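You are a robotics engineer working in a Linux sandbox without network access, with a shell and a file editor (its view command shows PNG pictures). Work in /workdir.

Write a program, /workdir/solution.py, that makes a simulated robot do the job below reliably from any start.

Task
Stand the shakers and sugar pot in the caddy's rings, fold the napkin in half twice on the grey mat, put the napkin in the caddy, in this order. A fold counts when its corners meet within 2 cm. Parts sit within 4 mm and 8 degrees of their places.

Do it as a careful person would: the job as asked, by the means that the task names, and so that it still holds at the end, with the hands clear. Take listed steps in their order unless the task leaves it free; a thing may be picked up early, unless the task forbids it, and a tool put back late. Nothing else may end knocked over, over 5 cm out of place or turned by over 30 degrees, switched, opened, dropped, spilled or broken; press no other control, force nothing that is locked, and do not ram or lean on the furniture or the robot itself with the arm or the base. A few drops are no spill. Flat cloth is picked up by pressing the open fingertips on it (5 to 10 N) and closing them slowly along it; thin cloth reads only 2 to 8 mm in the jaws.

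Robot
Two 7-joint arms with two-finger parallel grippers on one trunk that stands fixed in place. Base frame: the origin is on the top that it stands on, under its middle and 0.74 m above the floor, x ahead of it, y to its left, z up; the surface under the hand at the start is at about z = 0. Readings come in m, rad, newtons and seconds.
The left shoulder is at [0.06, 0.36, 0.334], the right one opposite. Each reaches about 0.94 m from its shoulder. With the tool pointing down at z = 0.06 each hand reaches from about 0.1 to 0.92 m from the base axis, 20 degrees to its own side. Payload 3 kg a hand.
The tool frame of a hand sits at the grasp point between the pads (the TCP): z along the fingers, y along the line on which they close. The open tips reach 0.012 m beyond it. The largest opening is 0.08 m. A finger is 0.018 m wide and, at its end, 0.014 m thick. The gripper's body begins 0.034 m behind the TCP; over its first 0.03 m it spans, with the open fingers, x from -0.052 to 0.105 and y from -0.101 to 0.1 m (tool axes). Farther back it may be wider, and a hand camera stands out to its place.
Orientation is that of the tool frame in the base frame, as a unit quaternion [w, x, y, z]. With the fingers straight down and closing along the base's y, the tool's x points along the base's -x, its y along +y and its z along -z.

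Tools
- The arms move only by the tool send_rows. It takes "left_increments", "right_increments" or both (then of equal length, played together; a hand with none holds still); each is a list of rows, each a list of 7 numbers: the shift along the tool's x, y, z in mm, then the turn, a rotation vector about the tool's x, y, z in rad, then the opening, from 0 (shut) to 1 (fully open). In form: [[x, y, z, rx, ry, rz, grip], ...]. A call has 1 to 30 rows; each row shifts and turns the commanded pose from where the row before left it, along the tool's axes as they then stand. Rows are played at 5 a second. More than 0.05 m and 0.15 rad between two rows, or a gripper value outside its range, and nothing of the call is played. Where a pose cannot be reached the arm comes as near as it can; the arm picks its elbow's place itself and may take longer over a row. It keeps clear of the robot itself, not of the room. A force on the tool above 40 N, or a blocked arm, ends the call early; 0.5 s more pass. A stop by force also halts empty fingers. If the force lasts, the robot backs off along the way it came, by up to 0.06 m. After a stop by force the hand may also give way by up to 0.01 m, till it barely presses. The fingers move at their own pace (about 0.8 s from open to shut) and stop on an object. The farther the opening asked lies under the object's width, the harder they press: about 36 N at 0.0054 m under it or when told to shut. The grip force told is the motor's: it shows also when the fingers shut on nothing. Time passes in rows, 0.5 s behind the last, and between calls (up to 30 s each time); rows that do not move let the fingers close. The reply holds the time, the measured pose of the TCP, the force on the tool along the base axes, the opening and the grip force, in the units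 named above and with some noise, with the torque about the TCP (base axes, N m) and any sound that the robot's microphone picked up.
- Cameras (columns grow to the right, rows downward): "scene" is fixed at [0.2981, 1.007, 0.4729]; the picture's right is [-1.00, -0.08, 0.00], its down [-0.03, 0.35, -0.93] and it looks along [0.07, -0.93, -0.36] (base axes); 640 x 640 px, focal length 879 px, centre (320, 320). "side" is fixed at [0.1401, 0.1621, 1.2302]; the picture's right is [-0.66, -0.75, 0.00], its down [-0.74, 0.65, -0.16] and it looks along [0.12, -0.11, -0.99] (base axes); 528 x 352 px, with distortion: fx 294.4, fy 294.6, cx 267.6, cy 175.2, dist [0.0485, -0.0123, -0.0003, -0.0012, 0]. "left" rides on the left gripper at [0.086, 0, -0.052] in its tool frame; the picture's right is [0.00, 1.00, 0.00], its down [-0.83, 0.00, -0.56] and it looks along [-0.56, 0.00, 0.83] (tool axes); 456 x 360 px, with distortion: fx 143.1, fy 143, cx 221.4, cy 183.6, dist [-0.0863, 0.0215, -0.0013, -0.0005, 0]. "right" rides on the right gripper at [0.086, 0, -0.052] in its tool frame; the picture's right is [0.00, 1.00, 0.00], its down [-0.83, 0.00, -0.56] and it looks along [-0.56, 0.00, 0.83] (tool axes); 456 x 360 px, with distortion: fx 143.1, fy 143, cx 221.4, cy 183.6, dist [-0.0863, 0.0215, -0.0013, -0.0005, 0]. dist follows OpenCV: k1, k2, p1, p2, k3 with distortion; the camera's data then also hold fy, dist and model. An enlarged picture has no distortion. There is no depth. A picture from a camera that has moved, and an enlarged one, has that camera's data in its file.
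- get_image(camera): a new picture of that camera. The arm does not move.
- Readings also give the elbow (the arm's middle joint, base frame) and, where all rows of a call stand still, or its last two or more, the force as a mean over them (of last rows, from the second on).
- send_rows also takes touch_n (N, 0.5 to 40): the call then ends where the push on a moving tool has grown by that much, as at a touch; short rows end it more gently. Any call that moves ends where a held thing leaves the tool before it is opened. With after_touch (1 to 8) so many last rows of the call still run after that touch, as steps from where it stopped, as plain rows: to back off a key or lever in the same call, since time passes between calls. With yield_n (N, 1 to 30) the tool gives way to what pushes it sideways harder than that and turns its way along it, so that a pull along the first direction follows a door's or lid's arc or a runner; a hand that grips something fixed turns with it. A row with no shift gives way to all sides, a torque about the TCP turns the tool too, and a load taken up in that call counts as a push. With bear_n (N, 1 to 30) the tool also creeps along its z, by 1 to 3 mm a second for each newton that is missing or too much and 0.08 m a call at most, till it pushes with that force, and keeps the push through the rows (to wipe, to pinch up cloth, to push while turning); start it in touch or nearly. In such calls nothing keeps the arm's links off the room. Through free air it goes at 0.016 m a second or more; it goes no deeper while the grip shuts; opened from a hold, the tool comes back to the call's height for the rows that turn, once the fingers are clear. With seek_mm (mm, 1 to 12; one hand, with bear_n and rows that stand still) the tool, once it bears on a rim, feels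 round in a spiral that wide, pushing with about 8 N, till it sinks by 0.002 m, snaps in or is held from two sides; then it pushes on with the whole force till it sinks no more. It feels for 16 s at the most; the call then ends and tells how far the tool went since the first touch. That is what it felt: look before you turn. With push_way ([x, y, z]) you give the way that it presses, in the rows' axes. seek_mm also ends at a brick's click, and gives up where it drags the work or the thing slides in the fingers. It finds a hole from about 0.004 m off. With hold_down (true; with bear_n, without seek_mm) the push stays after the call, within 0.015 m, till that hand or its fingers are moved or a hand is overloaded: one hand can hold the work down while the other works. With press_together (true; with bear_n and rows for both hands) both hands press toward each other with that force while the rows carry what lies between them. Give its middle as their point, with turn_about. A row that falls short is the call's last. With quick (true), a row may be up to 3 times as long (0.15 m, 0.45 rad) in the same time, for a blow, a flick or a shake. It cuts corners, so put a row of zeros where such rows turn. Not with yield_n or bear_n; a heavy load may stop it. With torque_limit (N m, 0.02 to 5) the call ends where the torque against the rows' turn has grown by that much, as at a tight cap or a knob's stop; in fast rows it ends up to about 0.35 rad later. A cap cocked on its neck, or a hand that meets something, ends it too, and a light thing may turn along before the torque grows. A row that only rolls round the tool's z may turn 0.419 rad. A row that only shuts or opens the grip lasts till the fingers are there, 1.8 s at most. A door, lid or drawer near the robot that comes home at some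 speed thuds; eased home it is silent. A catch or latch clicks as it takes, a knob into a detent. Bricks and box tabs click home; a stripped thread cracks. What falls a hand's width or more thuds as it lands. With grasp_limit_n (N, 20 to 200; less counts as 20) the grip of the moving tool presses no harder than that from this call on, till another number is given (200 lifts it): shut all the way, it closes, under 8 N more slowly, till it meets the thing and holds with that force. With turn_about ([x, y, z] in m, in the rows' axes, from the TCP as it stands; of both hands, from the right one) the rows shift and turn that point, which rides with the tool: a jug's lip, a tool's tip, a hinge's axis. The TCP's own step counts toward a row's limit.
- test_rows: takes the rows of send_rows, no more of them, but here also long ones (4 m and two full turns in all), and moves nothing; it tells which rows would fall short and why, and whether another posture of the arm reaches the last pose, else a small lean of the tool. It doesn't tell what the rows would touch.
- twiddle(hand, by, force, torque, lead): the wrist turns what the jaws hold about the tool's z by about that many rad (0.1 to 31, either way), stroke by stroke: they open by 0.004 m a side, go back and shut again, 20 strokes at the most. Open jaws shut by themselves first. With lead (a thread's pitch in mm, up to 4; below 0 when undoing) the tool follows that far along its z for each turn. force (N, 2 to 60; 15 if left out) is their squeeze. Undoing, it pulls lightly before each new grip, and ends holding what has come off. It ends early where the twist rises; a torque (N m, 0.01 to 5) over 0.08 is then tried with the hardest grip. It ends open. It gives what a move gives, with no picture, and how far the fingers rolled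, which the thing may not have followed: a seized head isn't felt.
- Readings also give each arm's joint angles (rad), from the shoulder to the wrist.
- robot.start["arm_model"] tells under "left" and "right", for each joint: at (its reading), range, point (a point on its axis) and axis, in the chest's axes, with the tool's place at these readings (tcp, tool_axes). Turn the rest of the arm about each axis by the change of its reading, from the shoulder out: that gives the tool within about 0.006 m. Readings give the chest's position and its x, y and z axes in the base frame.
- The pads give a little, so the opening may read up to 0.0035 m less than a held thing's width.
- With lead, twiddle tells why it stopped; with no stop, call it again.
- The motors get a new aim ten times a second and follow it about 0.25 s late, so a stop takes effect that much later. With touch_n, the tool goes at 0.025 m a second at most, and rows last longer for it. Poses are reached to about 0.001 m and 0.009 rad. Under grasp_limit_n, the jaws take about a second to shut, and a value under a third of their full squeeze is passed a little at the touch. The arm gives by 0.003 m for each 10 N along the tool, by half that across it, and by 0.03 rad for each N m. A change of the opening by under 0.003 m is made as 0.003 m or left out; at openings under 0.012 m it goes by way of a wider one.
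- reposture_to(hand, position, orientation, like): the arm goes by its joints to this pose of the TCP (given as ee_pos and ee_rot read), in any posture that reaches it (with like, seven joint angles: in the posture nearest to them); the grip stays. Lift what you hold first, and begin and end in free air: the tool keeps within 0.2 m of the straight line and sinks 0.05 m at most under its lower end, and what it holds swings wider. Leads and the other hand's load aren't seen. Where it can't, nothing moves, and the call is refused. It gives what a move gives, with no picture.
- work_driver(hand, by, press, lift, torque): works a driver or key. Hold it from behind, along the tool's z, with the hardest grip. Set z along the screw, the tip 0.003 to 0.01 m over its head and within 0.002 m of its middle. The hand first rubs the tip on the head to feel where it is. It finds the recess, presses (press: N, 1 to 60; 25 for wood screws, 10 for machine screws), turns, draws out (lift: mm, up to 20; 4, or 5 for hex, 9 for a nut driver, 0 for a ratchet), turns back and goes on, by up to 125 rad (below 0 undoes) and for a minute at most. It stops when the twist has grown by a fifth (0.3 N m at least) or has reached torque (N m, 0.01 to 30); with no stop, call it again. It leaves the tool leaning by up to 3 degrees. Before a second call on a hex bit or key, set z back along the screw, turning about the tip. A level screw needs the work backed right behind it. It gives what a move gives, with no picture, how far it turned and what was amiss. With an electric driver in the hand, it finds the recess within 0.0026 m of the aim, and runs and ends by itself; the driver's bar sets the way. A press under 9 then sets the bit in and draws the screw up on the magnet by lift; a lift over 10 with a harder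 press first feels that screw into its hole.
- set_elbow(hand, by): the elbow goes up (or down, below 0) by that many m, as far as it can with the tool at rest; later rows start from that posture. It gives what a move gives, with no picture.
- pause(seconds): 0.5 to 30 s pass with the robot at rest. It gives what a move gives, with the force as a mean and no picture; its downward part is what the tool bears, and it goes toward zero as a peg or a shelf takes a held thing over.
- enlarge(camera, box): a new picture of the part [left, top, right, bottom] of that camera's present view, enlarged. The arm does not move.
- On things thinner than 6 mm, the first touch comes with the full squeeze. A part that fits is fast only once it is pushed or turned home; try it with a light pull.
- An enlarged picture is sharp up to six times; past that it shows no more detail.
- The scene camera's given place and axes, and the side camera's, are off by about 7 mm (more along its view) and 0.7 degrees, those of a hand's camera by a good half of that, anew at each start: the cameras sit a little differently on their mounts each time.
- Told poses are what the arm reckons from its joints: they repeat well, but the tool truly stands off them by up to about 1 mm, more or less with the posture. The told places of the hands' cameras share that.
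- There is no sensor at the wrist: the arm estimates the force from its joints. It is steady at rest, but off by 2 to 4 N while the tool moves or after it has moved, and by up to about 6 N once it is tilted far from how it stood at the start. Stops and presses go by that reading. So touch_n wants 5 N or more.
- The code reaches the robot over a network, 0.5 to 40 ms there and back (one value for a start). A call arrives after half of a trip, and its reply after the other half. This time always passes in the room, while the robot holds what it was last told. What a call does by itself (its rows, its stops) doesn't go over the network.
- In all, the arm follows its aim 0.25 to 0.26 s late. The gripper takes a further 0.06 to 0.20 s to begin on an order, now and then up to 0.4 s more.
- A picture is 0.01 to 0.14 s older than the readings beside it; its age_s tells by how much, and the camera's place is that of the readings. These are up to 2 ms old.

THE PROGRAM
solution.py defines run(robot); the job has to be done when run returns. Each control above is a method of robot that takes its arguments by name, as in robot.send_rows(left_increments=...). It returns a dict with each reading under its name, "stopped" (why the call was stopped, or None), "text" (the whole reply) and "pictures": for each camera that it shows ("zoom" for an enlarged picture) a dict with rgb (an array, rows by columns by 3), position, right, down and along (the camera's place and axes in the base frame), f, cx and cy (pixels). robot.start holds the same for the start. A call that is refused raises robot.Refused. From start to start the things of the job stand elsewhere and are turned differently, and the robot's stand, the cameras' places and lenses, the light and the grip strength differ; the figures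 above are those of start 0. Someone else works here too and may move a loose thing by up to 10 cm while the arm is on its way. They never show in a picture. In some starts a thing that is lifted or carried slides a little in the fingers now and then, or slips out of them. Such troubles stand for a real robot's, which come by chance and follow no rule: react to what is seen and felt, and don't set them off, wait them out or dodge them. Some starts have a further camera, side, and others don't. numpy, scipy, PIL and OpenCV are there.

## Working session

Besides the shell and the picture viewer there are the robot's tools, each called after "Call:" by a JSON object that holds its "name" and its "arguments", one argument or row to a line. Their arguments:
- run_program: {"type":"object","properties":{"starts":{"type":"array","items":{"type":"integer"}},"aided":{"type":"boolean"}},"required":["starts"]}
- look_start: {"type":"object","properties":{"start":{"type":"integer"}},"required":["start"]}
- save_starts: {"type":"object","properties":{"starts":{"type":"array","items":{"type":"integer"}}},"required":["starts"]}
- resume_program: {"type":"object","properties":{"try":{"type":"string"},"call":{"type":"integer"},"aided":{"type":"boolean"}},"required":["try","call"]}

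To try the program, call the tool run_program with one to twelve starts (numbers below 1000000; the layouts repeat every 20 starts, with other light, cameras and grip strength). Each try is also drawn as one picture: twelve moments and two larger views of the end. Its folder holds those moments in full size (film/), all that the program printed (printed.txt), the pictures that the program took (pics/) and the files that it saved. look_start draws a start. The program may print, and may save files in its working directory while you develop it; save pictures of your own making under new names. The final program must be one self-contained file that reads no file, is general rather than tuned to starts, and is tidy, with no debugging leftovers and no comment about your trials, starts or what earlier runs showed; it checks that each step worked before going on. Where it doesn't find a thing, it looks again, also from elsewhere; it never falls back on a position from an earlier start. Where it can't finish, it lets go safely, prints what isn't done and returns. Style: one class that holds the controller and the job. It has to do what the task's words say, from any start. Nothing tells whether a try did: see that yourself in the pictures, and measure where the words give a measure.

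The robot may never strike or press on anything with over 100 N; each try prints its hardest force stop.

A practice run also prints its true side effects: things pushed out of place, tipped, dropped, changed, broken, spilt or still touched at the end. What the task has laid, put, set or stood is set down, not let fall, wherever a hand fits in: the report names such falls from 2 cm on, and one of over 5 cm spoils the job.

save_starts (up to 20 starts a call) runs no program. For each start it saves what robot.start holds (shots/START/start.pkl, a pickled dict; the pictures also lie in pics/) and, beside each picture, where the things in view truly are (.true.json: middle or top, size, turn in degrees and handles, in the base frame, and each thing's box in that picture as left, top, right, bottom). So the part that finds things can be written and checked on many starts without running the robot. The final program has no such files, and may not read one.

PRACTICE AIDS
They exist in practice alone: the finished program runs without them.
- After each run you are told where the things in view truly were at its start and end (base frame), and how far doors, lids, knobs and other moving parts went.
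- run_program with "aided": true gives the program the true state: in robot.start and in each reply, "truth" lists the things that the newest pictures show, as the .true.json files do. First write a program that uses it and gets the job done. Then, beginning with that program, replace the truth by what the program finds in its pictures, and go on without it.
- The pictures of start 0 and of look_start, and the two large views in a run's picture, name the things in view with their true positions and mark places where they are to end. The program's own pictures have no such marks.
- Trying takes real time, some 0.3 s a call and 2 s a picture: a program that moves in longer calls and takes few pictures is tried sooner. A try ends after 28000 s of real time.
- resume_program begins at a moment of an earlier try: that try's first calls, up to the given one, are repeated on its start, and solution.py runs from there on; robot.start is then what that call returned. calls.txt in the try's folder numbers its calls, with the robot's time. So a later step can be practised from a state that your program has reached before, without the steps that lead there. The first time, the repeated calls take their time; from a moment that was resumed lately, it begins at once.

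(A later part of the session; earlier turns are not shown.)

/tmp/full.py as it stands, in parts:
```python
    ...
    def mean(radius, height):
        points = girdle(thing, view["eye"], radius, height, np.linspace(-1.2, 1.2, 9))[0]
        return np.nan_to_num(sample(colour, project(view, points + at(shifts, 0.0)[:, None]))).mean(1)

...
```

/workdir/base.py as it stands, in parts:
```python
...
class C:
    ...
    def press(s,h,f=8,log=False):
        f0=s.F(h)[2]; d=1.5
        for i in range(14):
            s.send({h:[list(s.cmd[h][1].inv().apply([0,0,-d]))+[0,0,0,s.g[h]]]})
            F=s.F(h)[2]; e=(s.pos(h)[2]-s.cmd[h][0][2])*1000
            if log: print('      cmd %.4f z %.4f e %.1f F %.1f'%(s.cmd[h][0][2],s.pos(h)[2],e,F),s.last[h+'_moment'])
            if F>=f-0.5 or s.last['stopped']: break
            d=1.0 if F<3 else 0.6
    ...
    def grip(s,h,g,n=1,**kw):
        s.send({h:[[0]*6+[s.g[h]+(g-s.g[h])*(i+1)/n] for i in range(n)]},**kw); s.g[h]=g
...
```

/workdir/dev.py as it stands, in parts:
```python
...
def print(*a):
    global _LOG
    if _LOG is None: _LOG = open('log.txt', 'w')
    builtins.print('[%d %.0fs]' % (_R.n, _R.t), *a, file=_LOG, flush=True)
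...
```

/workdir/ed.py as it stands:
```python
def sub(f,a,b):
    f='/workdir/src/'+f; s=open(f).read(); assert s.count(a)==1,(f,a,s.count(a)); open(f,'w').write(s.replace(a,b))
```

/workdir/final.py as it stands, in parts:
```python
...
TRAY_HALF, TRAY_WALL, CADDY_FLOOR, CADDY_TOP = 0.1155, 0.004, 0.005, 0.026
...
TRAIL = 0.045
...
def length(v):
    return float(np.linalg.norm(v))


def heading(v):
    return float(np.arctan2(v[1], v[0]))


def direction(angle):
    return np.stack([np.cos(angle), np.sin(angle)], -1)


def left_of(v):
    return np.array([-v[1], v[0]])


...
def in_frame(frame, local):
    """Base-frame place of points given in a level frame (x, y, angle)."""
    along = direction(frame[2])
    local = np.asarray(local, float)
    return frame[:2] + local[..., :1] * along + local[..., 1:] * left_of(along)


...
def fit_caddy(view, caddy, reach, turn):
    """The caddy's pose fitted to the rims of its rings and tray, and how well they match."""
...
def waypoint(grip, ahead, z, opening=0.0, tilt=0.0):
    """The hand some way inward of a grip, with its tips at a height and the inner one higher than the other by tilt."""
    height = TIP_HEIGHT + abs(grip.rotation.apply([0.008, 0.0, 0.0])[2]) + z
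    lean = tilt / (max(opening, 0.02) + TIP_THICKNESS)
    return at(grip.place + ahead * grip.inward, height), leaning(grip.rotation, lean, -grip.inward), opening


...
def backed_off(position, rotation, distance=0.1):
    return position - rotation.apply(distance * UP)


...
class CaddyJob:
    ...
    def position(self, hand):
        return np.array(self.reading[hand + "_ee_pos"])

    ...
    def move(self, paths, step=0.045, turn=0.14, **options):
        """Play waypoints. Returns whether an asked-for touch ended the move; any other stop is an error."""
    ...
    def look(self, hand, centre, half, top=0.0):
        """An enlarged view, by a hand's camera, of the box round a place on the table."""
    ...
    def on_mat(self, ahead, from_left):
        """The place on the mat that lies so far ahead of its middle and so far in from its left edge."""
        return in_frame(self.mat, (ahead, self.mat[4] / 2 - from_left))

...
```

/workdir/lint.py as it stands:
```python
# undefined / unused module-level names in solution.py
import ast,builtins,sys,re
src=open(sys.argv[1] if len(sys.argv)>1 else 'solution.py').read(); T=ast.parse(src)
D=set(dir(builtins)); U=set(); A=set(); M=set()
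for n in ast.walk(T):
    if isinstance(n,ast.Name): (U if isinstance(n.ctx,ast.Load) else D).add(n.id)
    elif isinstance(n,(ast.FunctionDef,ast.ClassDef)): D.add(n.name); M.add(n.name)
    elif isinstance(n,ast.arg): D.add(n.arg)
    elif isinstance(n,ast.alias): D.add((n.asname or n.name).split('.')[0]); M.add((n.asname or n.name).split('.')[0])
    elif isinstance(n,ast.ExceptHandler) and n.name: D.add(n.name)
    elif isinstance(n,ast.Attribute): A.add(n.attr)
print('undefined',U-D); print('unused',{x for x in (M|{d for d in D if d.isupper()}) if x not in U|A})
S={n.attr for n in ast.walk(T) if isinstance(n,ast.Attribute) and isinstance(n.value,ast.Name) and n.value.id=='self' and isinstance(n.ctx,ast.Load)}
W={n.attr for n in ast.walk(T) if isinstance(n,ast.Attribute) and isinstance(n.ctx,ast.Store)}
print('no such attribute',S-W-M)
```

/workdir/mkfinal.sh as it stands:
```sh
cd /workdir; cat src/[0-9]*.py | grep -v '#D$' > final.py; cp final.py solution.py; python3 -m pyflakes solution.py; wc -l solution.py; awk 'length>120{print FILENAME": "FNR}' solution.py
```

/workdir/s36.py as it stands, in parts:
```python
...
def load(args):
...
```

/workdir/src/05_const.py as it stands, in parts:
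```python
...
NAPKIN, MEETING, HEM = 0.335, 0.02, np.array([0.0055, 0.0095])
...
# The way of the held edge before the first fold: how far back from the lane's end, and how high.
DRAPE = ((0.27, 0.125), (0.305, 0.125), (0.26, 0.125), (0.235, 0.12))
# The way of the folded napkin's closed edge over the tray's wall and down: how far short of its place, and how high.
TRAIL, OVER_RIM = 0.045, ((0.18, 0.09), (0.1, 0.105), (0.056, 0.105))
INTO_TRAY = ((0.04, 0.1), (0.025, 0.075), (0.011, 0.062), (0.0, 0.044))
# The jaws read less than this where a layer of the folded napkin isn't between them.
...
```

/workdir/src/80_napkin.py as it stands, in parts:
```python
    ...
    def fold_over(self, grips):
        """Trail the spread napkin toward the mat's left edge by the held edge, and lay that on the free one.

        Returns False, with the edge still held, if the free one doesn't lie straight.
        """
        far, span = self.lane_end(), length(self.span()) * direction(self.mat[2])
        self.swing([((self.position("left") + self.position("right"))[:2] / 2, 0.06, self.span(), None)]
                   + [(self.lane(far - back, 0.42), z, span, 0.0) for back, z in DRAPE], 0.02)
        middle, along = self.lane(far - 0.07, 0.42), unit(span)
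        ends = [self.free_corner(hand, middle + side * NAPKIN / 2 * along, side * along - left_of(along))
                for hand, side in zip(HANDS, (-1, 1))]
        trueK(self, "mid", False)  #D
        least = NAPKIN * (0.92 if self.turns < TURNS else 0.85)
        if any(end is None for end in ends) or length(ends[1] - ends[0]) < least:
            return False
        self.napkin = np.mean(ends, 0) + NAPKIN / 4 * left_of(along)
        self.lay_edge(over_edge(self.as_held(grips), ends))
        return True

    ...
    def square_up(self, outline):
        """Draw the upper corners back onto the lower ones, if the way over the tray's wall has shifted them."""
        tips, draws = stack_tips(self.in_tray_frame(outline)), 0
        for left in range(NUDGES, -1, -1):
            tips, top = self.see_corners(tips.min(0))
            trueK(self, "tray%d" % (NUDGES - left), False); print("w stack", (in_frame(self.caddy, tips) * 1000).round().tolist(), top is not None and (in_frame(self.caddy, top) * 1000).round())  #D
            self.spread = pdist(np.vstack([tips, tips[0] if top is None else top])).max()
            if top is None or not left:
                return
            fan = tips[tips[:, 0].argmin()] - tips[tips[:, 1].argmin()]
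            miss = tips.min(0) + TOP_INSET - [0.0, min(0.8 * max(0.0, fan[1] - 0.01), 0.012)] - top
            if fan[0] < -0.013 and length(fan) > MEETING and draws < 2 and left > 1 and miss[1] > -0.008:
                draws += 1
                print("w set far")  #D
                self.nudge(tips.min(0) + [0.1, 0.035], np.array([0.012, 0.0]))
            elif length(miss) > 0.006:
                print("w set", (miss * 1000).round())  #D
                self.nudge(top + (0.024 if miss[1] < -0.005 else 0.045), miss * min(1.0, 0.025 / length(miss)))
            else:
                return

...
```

```bash
cd /workdir; cut -c1-230 runs/159_start413/log.txt | sed -n 18,62p; echo; cut -c1-230 runs/159_start367/log.txt | sed -n 28,58p; grep -n "def lane_end" -A12 src/80_napkin.py; grep -n "def lay_edge" -A16 src/80_napkin.py; sed -n 145,160p src/80_napkin.py
```

```text
[36 70s]    pic right look_from_above look
[36 70s] K seen0 [[221, -146, 1], [266, -483, 1], [523, -454, 1], [547, -136, 1]] open 0.9 top 0.019 gaps [340, 319, 326, 259, 431, 447]
[36 70s] KEEP
[36 70s] open 0.88 False False [([263, -482], np.float64(0.81)), ([555, -455], np.float64(0.89)), ([545, -139], np.float64(0.81)), ([219, -146], np.float64(0.78))]
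[40 80s] press [(np.float64(0.0131), 7.7, 0.548), (np.float64(0.0128), 4.0, 0.48)]
[41 81s] w pinch [0.0023, 0.0023]
[41 81s] tcp [[0.2403, -0.181, 0.0239], [0.5321, -0.178, 0.0246]]
[43 85s]    >> swing stopped in row 1 (right hand): the force on the tool changed by as much as was asked; the commanded pose now lies on the row's line, as far along as the tool got
[43 85s] w span [ 0.306  -0.0004] [[1.7, 1.3, -2.2], [-4.7, -2.8, -1.0]]
[46 91s] K laid [[253, -351, 4], [268, -88, 1], [604, -82, 1], [599, -352, 5]] open 0.85 top 0.019 gaps [263, 270, 346, 336, 442, 423]
[53 111s]    pic right look_from_above look
[53 111s] K seen0 [[261, -407, 13], [266, -91, 1], [603, -82, 1], [597, -392, 14]] open 0.95 top 0.015 gaps [316, 310, 336, 337, 472, 448]
[53 111s] KEEP
[53 111s] open 0.94 True True [([260, -411], np.float64(0.64)), ([593, -397], np.float64(0.82)), ([600, -84], np.float64(0.7)), ([265, -92], np.float64(0.89))]
[54 111s] KEEP
[57 116s]    pic left aim look
[57 116s] aim left 0.0010000000000000217 -0.0014999999999999805
[58 116s]    pic right aim look
[58 116s] aim right 0.0015000000000000221 -0.0014999999999999805
[58 116s] K aimed [[261, -407, 13], [266, -91, 1], [603, -82, 1], [597, -392, 14]] open 0.95 top 0.015 gaps [316, 310, 336, 337, 472, 448]
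[58 116s] w aim [267. -91.] [600. -83.]
[59 121s] press [(np.float64(0.013), 8.6, 0.456), (np.float64(0.0125), 4.4, 0.576)]
[60 122s] w pinch [0.0023, 0.002]
[60 122s] tcp [[0.306, -0.1276, 0.0245], [0.5615, -0.1199, 0.0241]]
[61 122s] K held [[261, -407, 13], [276, -110, 11], [592, -99, 13], [597, -393, 14]] open 0.87 top 0.025 gaps [297, 294, 336, 316, 452, 428]
[63 125s]    pic left free_corner look
[63 125s] w free left [ 253. -260.] [(array([ 242., -272.]), np.float64(0.95))] [ 0.2379 -0.2657]
[64 125s]    pic right free_corner look
[64 125s] w free right [ 588. -261.] [(array([ 572., -265.]), np.float64(0.83))] [ 0.5722 -0.2579]
[64 125s] K mid [[241, -264, 13], [265, -78, 108], [583, -79, 106], [579, -259, 14]] open 0.59 top 0.123 gaps [210, 202, 338, 318, 400, 374]
[64 125s] w at [ 242. -272.] [ 572. -265.]
[67 130s] K laid [[238, -296, 14], [247, -236, 10], [562, -222, 5], [566, -238, 18]] open 0.49 top 0.021 gaps [61, 21, 333, 315, 332, 319]
[82 174s]    pic right look_from_above look
[82 174s] K seen1 [[242, -300, 14], [243, -279, 7], [572, -264, 11], [575, -267, 12]] open 0.51 top 0.015 gaps [22, 4, 335, 329, 332, 332]
[82 174s] shape 1 [[239, -300], [572, -267], [576, -107], [230, -128]] [-1. -7. 11.  5.] 0.985
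[82 174s] KEEP
[85 179s]    pic left aim look
[85 179s] aim left 0.0075000000000000275 2.0816681711721685e-17
[86 179s]    pic right aim look
[86 179s] aim right 0.0020000000000000226 -0.006499999999999985
[86 179s] K aimed [[242, -300, 14], [243, -279, 7], [572, -264, 11], [575, -267, 12]] open 0.51 top 0.015 gaps [22, 4, 335, 329, 332, 332]
[86 179s] w aim [ 576. -107.] [ 574. -261.]
[87 184s] press [(np.float64(0.0156), 2.7, 0.312), (np.float64(0.0153), 4.1, 0.314)]
[88 185s] w pinch [0.0023, 0.0031]
[88 185s] tcp [[0.5411, -0.1296, 0.027], [0.5366, -0.2298, 0.0276]]

[52 104s]    pic right look_from_above look
[52 104s] K seen0 [[269, -375, 12], [286, -46, 1], [618, -47, 1], [607, -376, 13]] open 0.97 top 0.014 gaps [330, 329, 338, 332, 479, 461]
[52 104s] KEEP
[52 104s] open 0.96 True True [([270, -379], np.float64(0.79)), ([608, -379], np.float64(0.73)), ([618, -49], np.float64(0.78)), ([288, -48], np.float64(0.89))]
[53 104s] KEEP
[56 108s]    pic left aim look
[56 108s] aim left 0.0015000000000000221 0.0010000000000000217
[57 108s]    pic right aim look
[57 108s] aim right 2.0816681711721685e-17 0.0020000000000000226
[57 108s] K aimed [[269, -375, 12], [286, -46, 1], [618, -47, 1], [607, -376, 13]] open 0.97 top 0.014 gaps [330, 329, 338, 332, 479, 461]
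[57 108s] w aim [287. -46.] [618. -49.]
[58 113s] press [(np.float64(0.0134), 4.9, 0.367), (np.float64(0.0132), 5.1, 0.63)]
[59 115s] w pinch [0.0022, 0.0022]
[59 115s] tcp [[0.3238, -0.0842, 0.0247], [0.5766, -0.0827, 0.0244]]
[60 115s] K held [[269, -376, 12], [295, -64, 12], [608, -64, 13], [607, -376, 13]] open 0.9 top 0.025 gaps [313, 312, 338, 313, 461, 441]
[62 118s]    pic left free_corner look
[62 118s] w free left [ 254. -260.] [(array([ 247., -289.]), np.float64(0.91))] [ 0.2438 -0.291 ]
[63 118s]    pic right free_corner look
[63 118s] w free right [ 589. -260.] [(array([ 586., -278.]), np.float64(0.67))] [ 0.5815 -0.2782]
[63 118s] K mid [[245, -281, 12], [265, -77, 108], [582, -80, 107], [583, -272, 13]] open 0.6 top 0.123 gaps [226, 214, 338, 317, 404, 385]
[63 118s] w at [ 251. -289.] [ 583. -278.]
[66 123s] K laid [[242, -303, 12], [256, -251, 7], [571, -235, 4], [580, -272, 12]] open 0.48 top 0.021 gaps [54, 39, 339, 315, 336, 325]
[80 162s]    pic right look_from_above look
[80 162s] K seen1 [[246, -302, 10], [251, -297, 8], [579, -275, 13], [579, -269, 8]] open 0.51 top 0.019 gaps [7, 8, 335, 329, 334, 329]
[80 162s] shape 1 [[247, -304], [583, -277], [590, -109], [240, -137]] [ 2.  1. 16. -0.] 0.964
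[80 162s] KEEP
[83 167s]    pic left aim look
[83 167s] aim left -0.00099999999999998 -0.009499999999999988
[84 167s]    pic right aim look
[84 167s] aim right -0.001999999999999981 -0.006999999999999985
[84 167s] K aimed [[246, -302, 10], [251, -297, 8], [579, -275, 13], [579, -269, 8]] open 0.51 top 0.019 gaps [7, 8, 335, 329, 334, 329]
12:    def lane_end(self):
13-        """How far in from the mat's left edge both hands can go together."""
14-        return min(LANE, self.on_mat(0.0, 0.0)[1] - self.shoulder["right"][1] - 0.03)
15-
16-    def cloth_in(self, view, z):
17-        return outline_of(view, hide_caddy(view, cloth_mask(view), self.caddy), z)
18-
19-    def see_napkin(self):
20-        """The outline of the whole napkin, from above."""
21-        self.park("left")
22-        centres = [self.on_mat(-0.1, -0.1), self.on_mat(0.02, 0.2), self.caddy[:2], self.on_mat(-0.05, -0.25),
23-                   self.on_mat(0.02, 0.38)]
24-        for centre in centres if self.napkin is None else [self.napkin] + centres:
182:    def lay_edge(self, grips):
183-        """Make the next fold: bring the held edge down on the free one in an arc, and leave it there."""
184-        print("w at", *[(shifted(g, g.flap, -g.margin).place * 1000).round() for g in grips.values()])  #D
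185-        layers = 2 * 2 ** self.folds
186-        grips = {hand: shifted(grip, *ALLOWANCES[self.folds][hand]) for hand, grip in grips.items()}
187-        self.carry(grips, [(-short, LAYER * layers + z) for short, z in LANDINGS[self.folds]])
188-        self.folds += 1
189-        self.drop_edge(grips, layers)
190-
191-    def lift_hands(self, hands):
192-        """Lift hands from the cloth; the left one backs out from under the right arm as it rises."""
193-        ways = {"left": ((0.0, 0.0, 0.035), (0.0, 0.02, 0.06), (0.0, 0.13, 0.17)),
194-                "right": ((0.0, 0.0, 0.035), (0.0, 0.0, 0.08), (-0.02, 0.0, 0.2))}
195-        self.move({hand: [(at(self.position(hand)[:2] + (x, y), max(z, self.position(hand)[2])),)
196-                          for x, y, z in ways[hand]] for hand in hands})
197-
198-    # ------------------------------------------------------------ spreading the napkin
    def drop_edge(self, grips, layers):
        """Set the held edge down at the grips, on top of some layers, let it go, smooth it and lift the hands."""
        floor = LAYER * layers
        self.carry(grips, ((0.0, floor + 0.007), (0.0, floor + 0.002)))
        trueK(self, "laid")  #D
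        self.held = []
        self.carry(grips, [(0.005, floor + 0.002, 0.01), *[(0.011, floor + 0.003, 0.026)] * 2,
                           (0.011, floor + 0.035, 0.026)], 0.02)
        if layers == 4: trueK(self, "let")  #D
        self.smooth({hand: shifted(grip, grip.flap) for hand, grip in grips.items()}, layers)
        self.lift_hands(grips)
        if layers == 4: trueK(self, "smoothed")  #D
        for hand, grip in sorted(grips.items(), reverse=True):
            if grip.margin > 0.03:
                self.smooth_corner(hand, grip, layers)
```

```bash
cd /workdir; cat > s62.py <<'EOF'
import sys,re,numpy as np
from s36 import load
R=[]
for d,V,K1,K2,K3,E,L in load(sys.argv[1:]):
    i=[k for k,l in enumerate(L) if 'K seen1' in l]
    if not i: continue
    i=i[0]
    at=[l for l in L[:i] if 'w at' in l][-1]; est=np.array([float(x) for x in re.findall(r'-?\d+\.',at.split('w at')[1])]).reshape(2,2)
    mid=np.array(eval([l for l in L[:i] if 'K mid' in l][-1].split('K mid')[1].split(' open')[0]))
    K=np.array(eval(L[i].split('K seen1')[1].split(' open')[0]))
    w=[l for l in L[:i] if 'w pinch' in l][-1].split('w pinch')[1]
    # order: free left, held left, held right, free right
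    o=np.argsort(mid[:,2]); held=sorted(o[2:],key=lambda k:mid[k,0]); free=sorted(o[:2],key=lambda k:mid[k,0])
    R.append((int(d.split('start')[1]),est[0,1],est[1,1],mid[held[0],1],mid[held[1],1],*(K[held[0]]-K[free[0]])[:2],*(K[held[1]]-K[free[1]])[:2],mid[free[0],1],K[free[0],1],mid[free[1],1],K[free[1],1]))
R=np.array(R); np.set_printoptions(linewidth=200,suppress=True)
print(R[np.argsort(R[:,1])].astype(int)[np.r_[0:8,len(R)-16:len(R)]])
n=R[R[:,0]%20!=13]
print(len(n),n.mean(0).round(1),n.std(0).round(1))
print(np.polyfit(n[:,1],n[:,6],1),np.corrcoef(n[:,1],n[:,6])[0,1],np.polyfit(n[:,2],n[:,8],1),np.corrcoef(n[:,2],n[:,8])[0,1])
print(n[np.abs(n[:,8]+6)>7].astype(int))
EOF
python3 s62.py 153 154 155 156 157 158 159; cut -c1-200 runs/159_start359/log.txt | grep -n -E "K (held|mid|laid|seen1)|w (pinch|at|free|aim)|shape|aim " | sed -n 3,26p
```

```text
[[ 322 -293 -280  -77  -77    1    6    0  -12 -284 -309 -273 -268]
 [ 169 -292 -280  -77  -77    4    5   -1   -8 -283 -303 -272 -270]
 [ 347 -291 -280  -77  -80    3    5    0   -7 -282 -304 -273 -270]
 [ 165 -291 -279  -77  -81    4    4    2   -5 -281 -303 -271 -268]
 [ 357 -291 -280  -76  -77    4    5    0   -5 -282 -306 -273 -270]
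 [ 309 -290 -277  -76  -78    2    4   -2   -7 -279 -301 -272 -268]
 [ 168 -290 -278  -75  -80    4    3    2   -5 -279 -302 -271 -268]
 [ 346 -290 -280  -74  -78    5    5    0   -6 -281 -304 -274 -270]
 [ 373 -284 -268  -75  -83    4   10    2   -3 -272 -302 -260 -263]
 [ 338 -284 -276  -75  -78    4    5   -1   -5 -278 -300 -271 -267]
 [ 166 -284 -277  -77  -83    3    4    0   -6 -278 -302 -271 -267]
 [ 167 -284 -279  -76  -80    6    4    2   -4 -276 -297 -272 -270]
 [ 368 -284 -279  -76  -76    5    5    0   -5 -280 -299 -272 -270]
 [ 364 -284 -274  -77  -77    4    4    1   -3 -277 -295 -269 -263]
 [ 325 -283 -277  -76  -75    5    4   -1   -4 -279 -295 -271 -270]
 [ 315 -283 -274  -75  -79    3    3    0   -4 -278 -296 -269 -268]
 [ 319 -283 -274  -74  -93    6    6   -1   -1 -280 -299 -268 -269]
 [ 350 -283 -274  -77  -79    3    4    2   -5 -278 -296 -272 -268]
 [ 164 -283 -277  -78  -89    4    3    2    2 -277 -293 -271 -273]
 [ 305 -281 -282  -87  -73   -5   -9   -9   -6 -277 -279 -278 -275]
 [ 353 -281 -265  -76  -76    6    6    2   -1 -272 -295 -256 -264]
 [ 393 -277 -262  -75  -80    1   21   -2    2 -270 -306 -259 -259]
 [ 193 -272 -262  -76  -80    0   20   -1    2 -270 -297 -257 -261]
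 [ 413 -272 -265  -78  -79    1   21   -3    3 -264 -300 -259 -267]]
76 [ 314.7 -287.1 -277.7  -76.1  -80.4    3.5    4.3   -0.3   -6.2 -279.8 -300.  -271.5 -268.4] [57.8  2.4  2.5  1.6  4.2  1.5  1.8  1.9  2.9  1.8  3.9  1.5  1.9]
[ -0.27655812 -75.11769728] -0.3582257426564008 [  0.44710472 117.92435512] 0.3781864957389334
[[ 164 -283 -277  -78  -89    4    3    2    2 -277 -293 -271 -273]
 [ 359 -286 -278  -75  -99    1    2   -7  -23 -278 -292 -271 -274]]
28:[48 93s]    pic left aim look
29:[48 93s] aim left 0.0005000000000000213 -0.0004999999999999796
30:[49 93s]    pic right aim look
31:[49 93s] aim right -0.0004999999999999796 -0.0004999999999999796
33:[49 93s] w aim [290. -44.] [620. -48.]
35:[51 98s] w pinch [0.0022, 0.0022]
37:[52 98s] K held [[271, -372, 13], [300, -62, 10], [607, -89, 30], [608, -374, 13]] open 0.89 top 0.03 gaps [311, 286, 337, 309, 440, 438]
39:[54 102s] w free left [ 253. -259.] [(array([ 246., -286.]), np.float64(0.92))] [ 0.2422 -0.2864]
41:[55 102s] w free right [ 588. -260.] [(array([ 583., -277.]), np.float64(0.69))] [ 0.5782 -0.2764]
42:[55 102s] K mid [[245, -278, 13], [267, -75, 106], [575, -99, 124], [583, -271, 13]] open 0.59 top 0.124 gaps [224, 205, 338, 309, 391, 383]
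43:[55 102s] w at [ 249. -286.] [ 580. -278.]
44:[58 107s] K laid [[243, -294, 13], [255, -247, 6], [567, -255, 23], [581, -276, 13]] open 0.47 top 0.026 gaps [49, 27, 338, 313, 326, 327]
46:[72 145s] K seen1 [[247, -292, 9], [248, -290, 9], [573, -297, 8], [580, -274, 8]] open 0.52 top 0.015 gaps [2, 24, 333, 325, 326, 332]
47:[72 145s] shape 1 [[244, -293], [580, -290], [596, -125], [245, -127]] [ 1. -1. 16. -1.] 0.991
49:[75 151s]    pic left aim look
50:[75 151s] aim left 0.0020000000000000226 0.0005000000000000213
51:[76 151s]    pic right aim look
52:[76 151s] aim right -0.00099999999999998 0.006000000000000026
54:[76 151s] w aim [ 589. -124.] [ 579. -296.]
56:[78 157s] w pinch [0.0022, 0.0035]
58:[79 157s] K held [[247, -290, 10], [249, -289, 10], [556, -291, 18], [544, -272, 12]] open 0.47 top 0.038 gaps [2, 23, 298, 307, 309, 295]
60:[81 161s] K mid [[413, -288, 10], [415, -286, 10], [572, -292, 123], [560, -274, 116]] open 0.29 top 0.142 gaps [3, 23, 182, 194, 195, 180]
61:[81 161s] w at [ 425. -113.] [ 415. -285.]
62:[84 166s] K laid [[413, -293, 4], [415, -289, 4], [461, -281, 17], [448, -263, 10]] open 0.24 top 0.038 gaps [4, 23, 46, 48, 51, 42]
```

```bash
cd /workdir; python3 - <<'EOF'
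import pickle,re,numpy as np
for s in ['159_start413','159_start367','158_start393','159_start360']:
    L=open(f'runs/{s}/log.txt').read().split('\n')
    l=[l for l in L if 'w free right' in l][-1]; n=int(l[1:].split()[0])
    p=pickle.load(open(f'runs/{s}/p{n:03d}.pkl','rb'))
    print(s,list(p.keys())[:12], p.get('left_ee_pos'),p.get('right_ee_pos'))
EOF
grep -n "def lane(" -A5 src/80_napkin.py; grep -n "def on_mat" -A4 src/*.py; sh mkfinal.sh; python3 lint.py
```

```text
159_start413 ['position', 'right', 'down', 'along', 'f', 'cx', 'cy', 'age_s', 'rgb', 'truth', 'hand', 'mount'] None None
159_start367 ['position', 'right', 'down', 'along', 'f', 'cx', 'cy', 'age_s', 'rgb', 'truth', 'hand', 'mount'] None None
158_start393 ['position', 'right', 'down', 'along', 'f', 'cx', 'cy', 'age_s', 'rgb', 'truth', 'hand', 'mount'] None None
159_start360 ['position', 'right', 'down', 'along', 'f', 'cx', 'cy', 'age_s', 'rgb', 'truth', 'hand', 'mount'] None None
8:    def lane(self, far, ahead):
9-        """A place for the napkin's middle line, far in from the mat's left edge and at least so far from the trunk."""
10-        return self.on_mat(max(0.02, ahead - self.mat[0]), far)
11-
12-    def lane_end(self):
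13-        """How far in from the mat's left edge both hands can go together."""
src/80_napkin.py:4:    def on_mat(self, ahead, from_left):
src/80_napkin.py-5-        """The place on the mat that lies so far ahead of its middle and so far in from its left edge."""
src/80_napkin.py-6-        return in_frame(self.mat, (ahead, self.mat[4] / 2 - from_left))
src/80_napkin.py-7-
src/80_napkin.py-8-    def lane(self, far, ahead):
1651 solution.py
solution.py: 40
solution.py: 79
solution.py: 514
solution.py: 620
solution.py: 644
solution.py: 860
solution.py: 881
solution.py: 904
solution.py: 948
solution.py: 957
solution.py: 1339
solution.py: 1453
solution.py: 1510
solution.py: 1532
solution.py: 1561
undefined set()
unused {'run', '__init__'}
no such attribute set()
python3.13: No module named pyflakes
```

```bash
cd /workdir; python3 - <<'EOF'
from ed import sub
sub('05_const.py', '''DRAPE = ((0.27, 0.125), (0.305, 0.125), (0.26, 0.125), (0.235, 0.12))
''', '''DRAPE = ((0.27, 0.125), (0.305, 0.125), (0.26, 0.125), (0.235, 0.12))
# How far behind the hands the free edge then lies. Slack cloth makes up what is missing of that.
TRAILING = 0.19
''')
sub('80_napkin.py', '''        self.napkin = np.mean(ends, 0) + NAPKIN / 4 * left_of(along)
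''', '''        slack = TRAILING - (self.position("left")[:2] - ends[0]) @ left_of(along)
        print("w slack", slack)  #D
        ends[0] = ends[0] - np.clip(slack, 0.0, 0.015) * left_of(along)
        self.napkin = np.mean(ends, 0) + NAPKIN / 4 * left_of(along)
''')
sub('80_napkin.py', '''            fan = tips[tips[:, 0].argmin()] - tips[tips[:, 1].argmin()]
''', '''            nearest, rightmost = tips[tips.argmin(0)]
            fan = nearest - rightmost
''')
sub('80_napkin.py', '''            if fan[0] < -0.013 and length(fan) > MEETING and draws < 2 and left > 1 and miss[1] > -0.008:
''', '''            fanned = fan[0] < -0.013 and length(fan) > MEETING and length(rightmost - top) > 0.005
            if fanned and draws < 2 and left > 1 and miss[1] > -0.008:
''')
EOF
sh mkfinal.sh >/dev/null; awk 'length>120{print FILENAME":"FNR": "$0}' final.py; grep -n "def stack_tips" -A10 src/*.py
```

```text
final.py:40: FEELING_ROUND = [radius * np.array([np.cos(angle), np.sin(angle)]) for radius, count in ((0, 1), (0.003, 6), (0.0057, 10))
final.py:81: # In the tray: where the top corner belongs, from the outermost one, and how near and how far right the fingers may press.
final.py:516:     for index in np.flatnonzero((sharpness == ndimage.maximum_filter1d(sharpness, 50, mode="wrap")) & (sharpness > 1.3)):
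final.py:622:     """Grips at the far edge of the halved napkin. Its left end, a loop that stands high, is told from the other corners."""
final.py:646:                                 rotation=Rotation.from_euler("z", heading(-way * along) - heading(grip.along)) * grip.rotation)
final.py:862:         pixels = lens["centre"] + lens["f"] * rays * (1 + picture["dist"][0] * square + picture["dist"][1] * square ** 2)
final.py:883:         """Learn from the mat's edges where it is and how the hands' cameras sit on their mounts; whether that worked."""
final.py:906:             caddy, match = fit_caddy(self.look("right", in_frame(rough, (-0.03, 0.0)), 0.17, CADDY_TOP), rough, 0.01, 0.05)
final.py:950:                 posts += [(*thing.place + k * direction(thing.yaw), radius, 0.0, 2 * radius) for k in (-0.035, 0.0, 0.01)]
final.py:959:                 passed = [backed_off(position, rotation, back) + rotation.apply(points) for back in (0, 0.03, 0.06, 0.1)]
final.py:1341:         goals = [self.on_mat(*place) for place in ((0.535 - self.mat[0], 0.4), (-0.04, 0.42), (0.1, 0.1), (-0.08, 0.08))]
final.py:1455:         return point if length(point - expected) < 0.07 and np.linalg.norm(outline - point, axis=1).min() < 0.018 else None
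final.py:1514:         """The near right corner of the halved napkin, seen past the right hand's grip; None if it isn't within reach."""
final.py:1536:         self.move({"left": [waypoint(grip, -0.01, 0.025), (at((grip.place + before[0][:2]) / 2, TRAIL),), before]}, 0.012)
final.py:1565:         """Look closely at the stack of corners in the tray. Returns its tips and its top corner, in the tray's frame."""
src/40_napkin.py:118:def stack_tips(outline):
src/40_napkin.py-119-    """The corners that stand out at the near right of an outline, one for each layer that shows."""
src/40_napkin.py-120-    bend, depth = bend_of(outline, 5), outline.sum(1) - outline.sum(1).min()
src/40_napkin.py-121-    sharp = (bend == ndimage.maximum_filter1d(bend, 7, mode="wrap")) & (bend > 0.8)
src/40_napkin.py-122-    return outline[sharp & (depth < 0.025) | (depth == 0)]
src/40_napkin.py-123-
src/40_napkin.py-124-
src/40_napkin.py-125-def top_corner(view, frame, outer):
src/40_napkin.py-126-    """The near right corner of the top layer, in a frame: that of the plain field within its pale hem seam."""
src/40_napkin.py-127-    cell = 0.0004
src/40_napkin.py-128-    grid = floor_grid(outer - 0.004, outer + 0.08, cell)
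python3.13: No module named pyflakes
```

```bash
cd /workdir; for n in 40 516 622 646 862 883 906 950 959 1341; do sed -n "$((n-2)),$((n+2))p" final.py; echo ----; done
```

```text
THING_TOP = 0.073
# Where, from a ring's middle, a thing is lowered until it goes in.
FEELING_ROUND = [radius * np.array([np.cos(angle), np.sin(angle)]) for radius, count in ((0, 1), (0.003, 6), (0.0057, 10))
                 for angle in np.arange(count) * 2 * np.pi / count]
ANY_YAW = (None, *np.arange(24) * np.pi / 12)
----
    hull = cv2.convexHull(np.float32(outline))
    corners = []
    for index in np.flatnonzero((sharpness == ndimage.maximum_filter1d(sharpness, 50, mode="wrap")) & (sharpness > 1.3)):
        (a, ahead), (b, behind) = leg(index, 1), leg(index, -1)
        angle = np.arccos(np.clip(ahead @ behind, -1, 1))
----

def far_edge_grips(corners):
    """Grips at the far edge of the halved napkin. Its left end, a loop that stands high, is told from the other corners."""
    left = corners[1] + corners[3] - corners[0]
    ends = (left + (corners[2] - left) * [0.4, 1.0], corners[1])
----
    return {hand: grip._replace(place=middle + way * span / 2 * along + grip.flap * left_of(along),
                                inward=-left_of(along), along=-way * along,
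                                rotation=Rotation.from_euler("z", heading(-way * along) - heading(grip.along)) * grip.rotation)
            for (hand, grip), way in zip(grips.items(), (-1, 1))}

----
        rays = np.clip((project(lens, as_at_start) - lens["centre"]) / lens["f"], -2, 2)
        square = (rays ** 2).sum(1, keepdims=True)
        pixels = lens["centre"] + lens["f"] * rays * (1 + picture["dist"][0] * square + picture["dist"][1] * square ** 2)
        size = np.array(picture["rgb"].shape[1::-1])
        low = np.clip(pixels.min(0), 0, size - 40)
----

    def calibrate(self, mat):
        """Learn from the mat's edges where it is and how the hands' cameras sit on their mounts; whether that worked."""
        pictures = []
        for hand, shift, yaw, pitch in (("right", (0.1, -0.11), 0.0, 0.45), ("right", (0.1, 0.13), 0.0, 0.35),
----
            if rough is None:
                continue
            caddy, match = fit_caddy(self.look("right", in_frame(rough, (-0.03, 0.0)), 0.17, CADDY_TOP), rough, 0.01, 0.05)
            if match > 0.58:
                self.caddy = caddy
----
                posts.append((*thing.place, radius, 0.0, THING_TOP + thing.floor))
            elif thing is not taken:
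                posts += [(*thing.place + k * direction(thing.yaw), radius, 0.0, 2 * radius) for k in (-0.035, 0.0, 0.01)]
        return posts

----
            rotation = pointing_down(yaw, pitch)
            if all(self.reaches(hand, backed_off(position, rotation, back), rotation) for back in (0, 0.1)):
                passed = [backed_off(position, rotation, back) + rotation.apply(points) for back in (0, 0.03, 0.06, 0.1)]
                room = clearance(np.concatenate(passed), posts, fence)
                if room > 0.002:
----
        """A hand, its grip at a corner and a place far from the napkin to which it can slide that corner."""
        ways = (-1,) if self.napkin[1] > self.on_mat(0.0, 0.0)[1] else (-1, 1)
        goals = [self.on_mat(*place) for place in ((0.535 - self.mat[0], 0.4), (-0.04, 0.42), (0.1, 0.1), (-0.08, 0.08))]
        for goal in sorted(goals, key=lambda place: -length(place - self.napkin)):
            leading = sorted(corners, key=lambda c: c.inward @ unit(goal - c.point) - c.merit - self.novelty(c.point))
----
```

```bash
cd /workdir; cp -r src src_159; python3 - <<'EOF'
import glob
def sub(old,new):
    hits=[f for f in glob.glob('src/*.py') if old in open(f).read()]
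    assert len(hits)==1,(old,hits)
    s=open(hits[0]).read(); assert s.count(old)==1
    open(hits[0],'w').write(s.replace(old,new))
sub('''FEELING_ROUND = [radius * np.array([np.cos(angle), np.sin(angle)]) for radius, count in ((0, 1), (0.003, 6), (0.0057, 10))
''','''FEELING_ROUND = [radius * np.array([np.cos(angle), np.sin(angle)])
                 for radius, count in ((0, 1), (0.003, 6), (0.0057, 10))
''')
sub('''# In the tray: where the top corner belongs, from the outermost one, and how near and how far right the fingers may press.''',
'''# In the tray: where the top corner belongs, from the outermost one, and the nearest, rightmost place to press.''')
sub('''    for index in np.flatnonzero((sharpness == ndimage.maximum_filter1d(sharpness, 50, mode="wrap")) & (sharpness > 1.3)):
''','''    sharpest = sharpness == ndimage.maximum_filter1d(sharpness, 50, mode="wrap")
    for index in np.flatnonzero(sharpest & (sharpness > 1.3)):
''')
sub('''Its left end, a loop that stands high, is told from the other corners."""''','''Its left end, a high loop, is told from the other corners."""''')
sub('''                                inward=-left_of(along), along=-way * along,
                                rotation=Rotation.from_euler("z", heading(-way * along) - heading(grip.along)) * grip.rotation)
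''','''                                inward=-left_of(along), along=-way * along,
                                rotation=Rotation.from_euler("z", heading(-way * along) - heading(grip.along))
                                * grip.rotation)
''')
sub('''        pixels = lens["centre"] + lens["f"] * rays * (1 + picture["dist"][0] * square + picture["dist"][1] * square ** 2)
''','''        distortion = 1 + picture["dist"][0] * square + picture["dist"][1] * square ** 2
        pixels = lens["centre"] + lens["f"] * rays * distortion
''')
sub('''"""Learn from the mat's edges where it is and how the hands' cameras sit on their mounts; whether that worked."""''',
'''"""Learn from the mat's edges where it is and how the hands' cameras are mounted; whether that worked."""''')
sub('''            caddy, match = fit_caddy(self.look("right", in_frame(rough, (-0.03, 0.0)), 0.17, CADDY_TOP), rough, 0.01, 0.05)
''','''            view = self.look("right", in_frame(rough, (-0.03, 0.0)), 0.17, CADDY_TOP)
            caddy, match = fit_caddy(view, rough, 0.01, 0.05)
''')
sub('''                posts += [(*thing.place + k * direction(thing.yaw), radius, 0.0, 2 * radius) for k in (-0.035, 0.0, 0.01)]
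''','''                posts += [(*thing.place + along * direction(thing.yaw), radius, 0.0, 2 * radius)
                          for along in (-0.035, 0.0, 0.01)]
''')
sub('''                passed = [backed_off(position, rotation, back) + rotation.apply(points) for back in (0, 0.03, 0.06, 0.1)]
''','''                passed = [backed_off(position, rotation, back) + rotation.apply(points)
                          for back in (0, 0.03, 0.06, 0.1)]
''')
sub('''        goals = [self.on_mat(*place) for place in ((0.535 - self.mat[0], 0.4), (-0.04, 0.42), (0.1, 0.1), (-0.08, 0.08))]
''','''        places = ((0.535 - self.mat[0], 0.4), (-0.04, 0.42), (0.1, 0.1), (-0.08, 0.08))
        goals = [self.on_mat(*place) for place in places]
''')
sub('''        return point if length(point - expected) < 0.07 and np.linalg.norm(outline - point, axis=1).min() < 0.018 else None
''','''        missing = np.linalg.norm(outline - point, axis=1).min()
        return point if length(point - expected) < 0.07 and missing < 0.018 else None
''')
sub('''"""The near right corner of the halved napkin, seen past the right hand's grip; None if it isn't within reach."""''',
'''"""The near right corner of the halved napkin, seen past the right hand's grip; None if not within reach."""''')
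sub('''        self.move({"left": [waypoint(grip, -0.01, 0.025), (at((grip.place + before[0][:2]) / 2, TRAIL),), before]}, 0.012)
''','''        halfway = at((grip.place + before[0][:2]) / 2, TRAIL)
        self.move({"left": [waypoint(grip, -0.01, 0.025), (halfway,), before]}, 0.012)
''')
sub('''"""Look closely at the stack of corners in the tray. Returns its tips and its top corner, in the tray's frame."""''',
'''"""Look closely at the stack of corners in the tray. Returns its tips and top corner in the tray's frame."""''')
EOF
sh mkfinal.sh 2>&1 | grep -v pyflakes; python3 lint.py; python3 -c "import solution"; grep -n -B12 -A6 'view = self.look("right", in_frame(rough' final.py; grep -n -E "trueK|keep\(|#D|truth|open\(" final.py
```

```text
1667 solution.py
undefined set()
unused {'run', '__init__'}
no such attribute set()
898-        if share > 0.4:
899-            self.mat, self.mount = mat, mount
900-        return share > 0.4
901-
902-    # ------------------------------------------------------------ the shakers and the pot
903-
904-    def locate_caddy(self):
905-        for centre in ((0.42, 0.1), (0.42, 0.28), (0.42, -0.08)):
906-            view = self.look_from_above("right", np.array(centre), 0.36)
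907-            rough = find_caddy(view)
908-            if rough is None:
909-                continue
910:            view = self.look("right", in_frame(rough, (-0.03, 0.0)), 0.17, CADDY_TOP)
911-            caddy, match = fit_caddy(view, rough, 0.01, 0.05)
912-            if match > 0.58:
913-                self.caddy = caddy
914-                return
915-        raise RuntimeError("the caddy wasn't found")
916-
```

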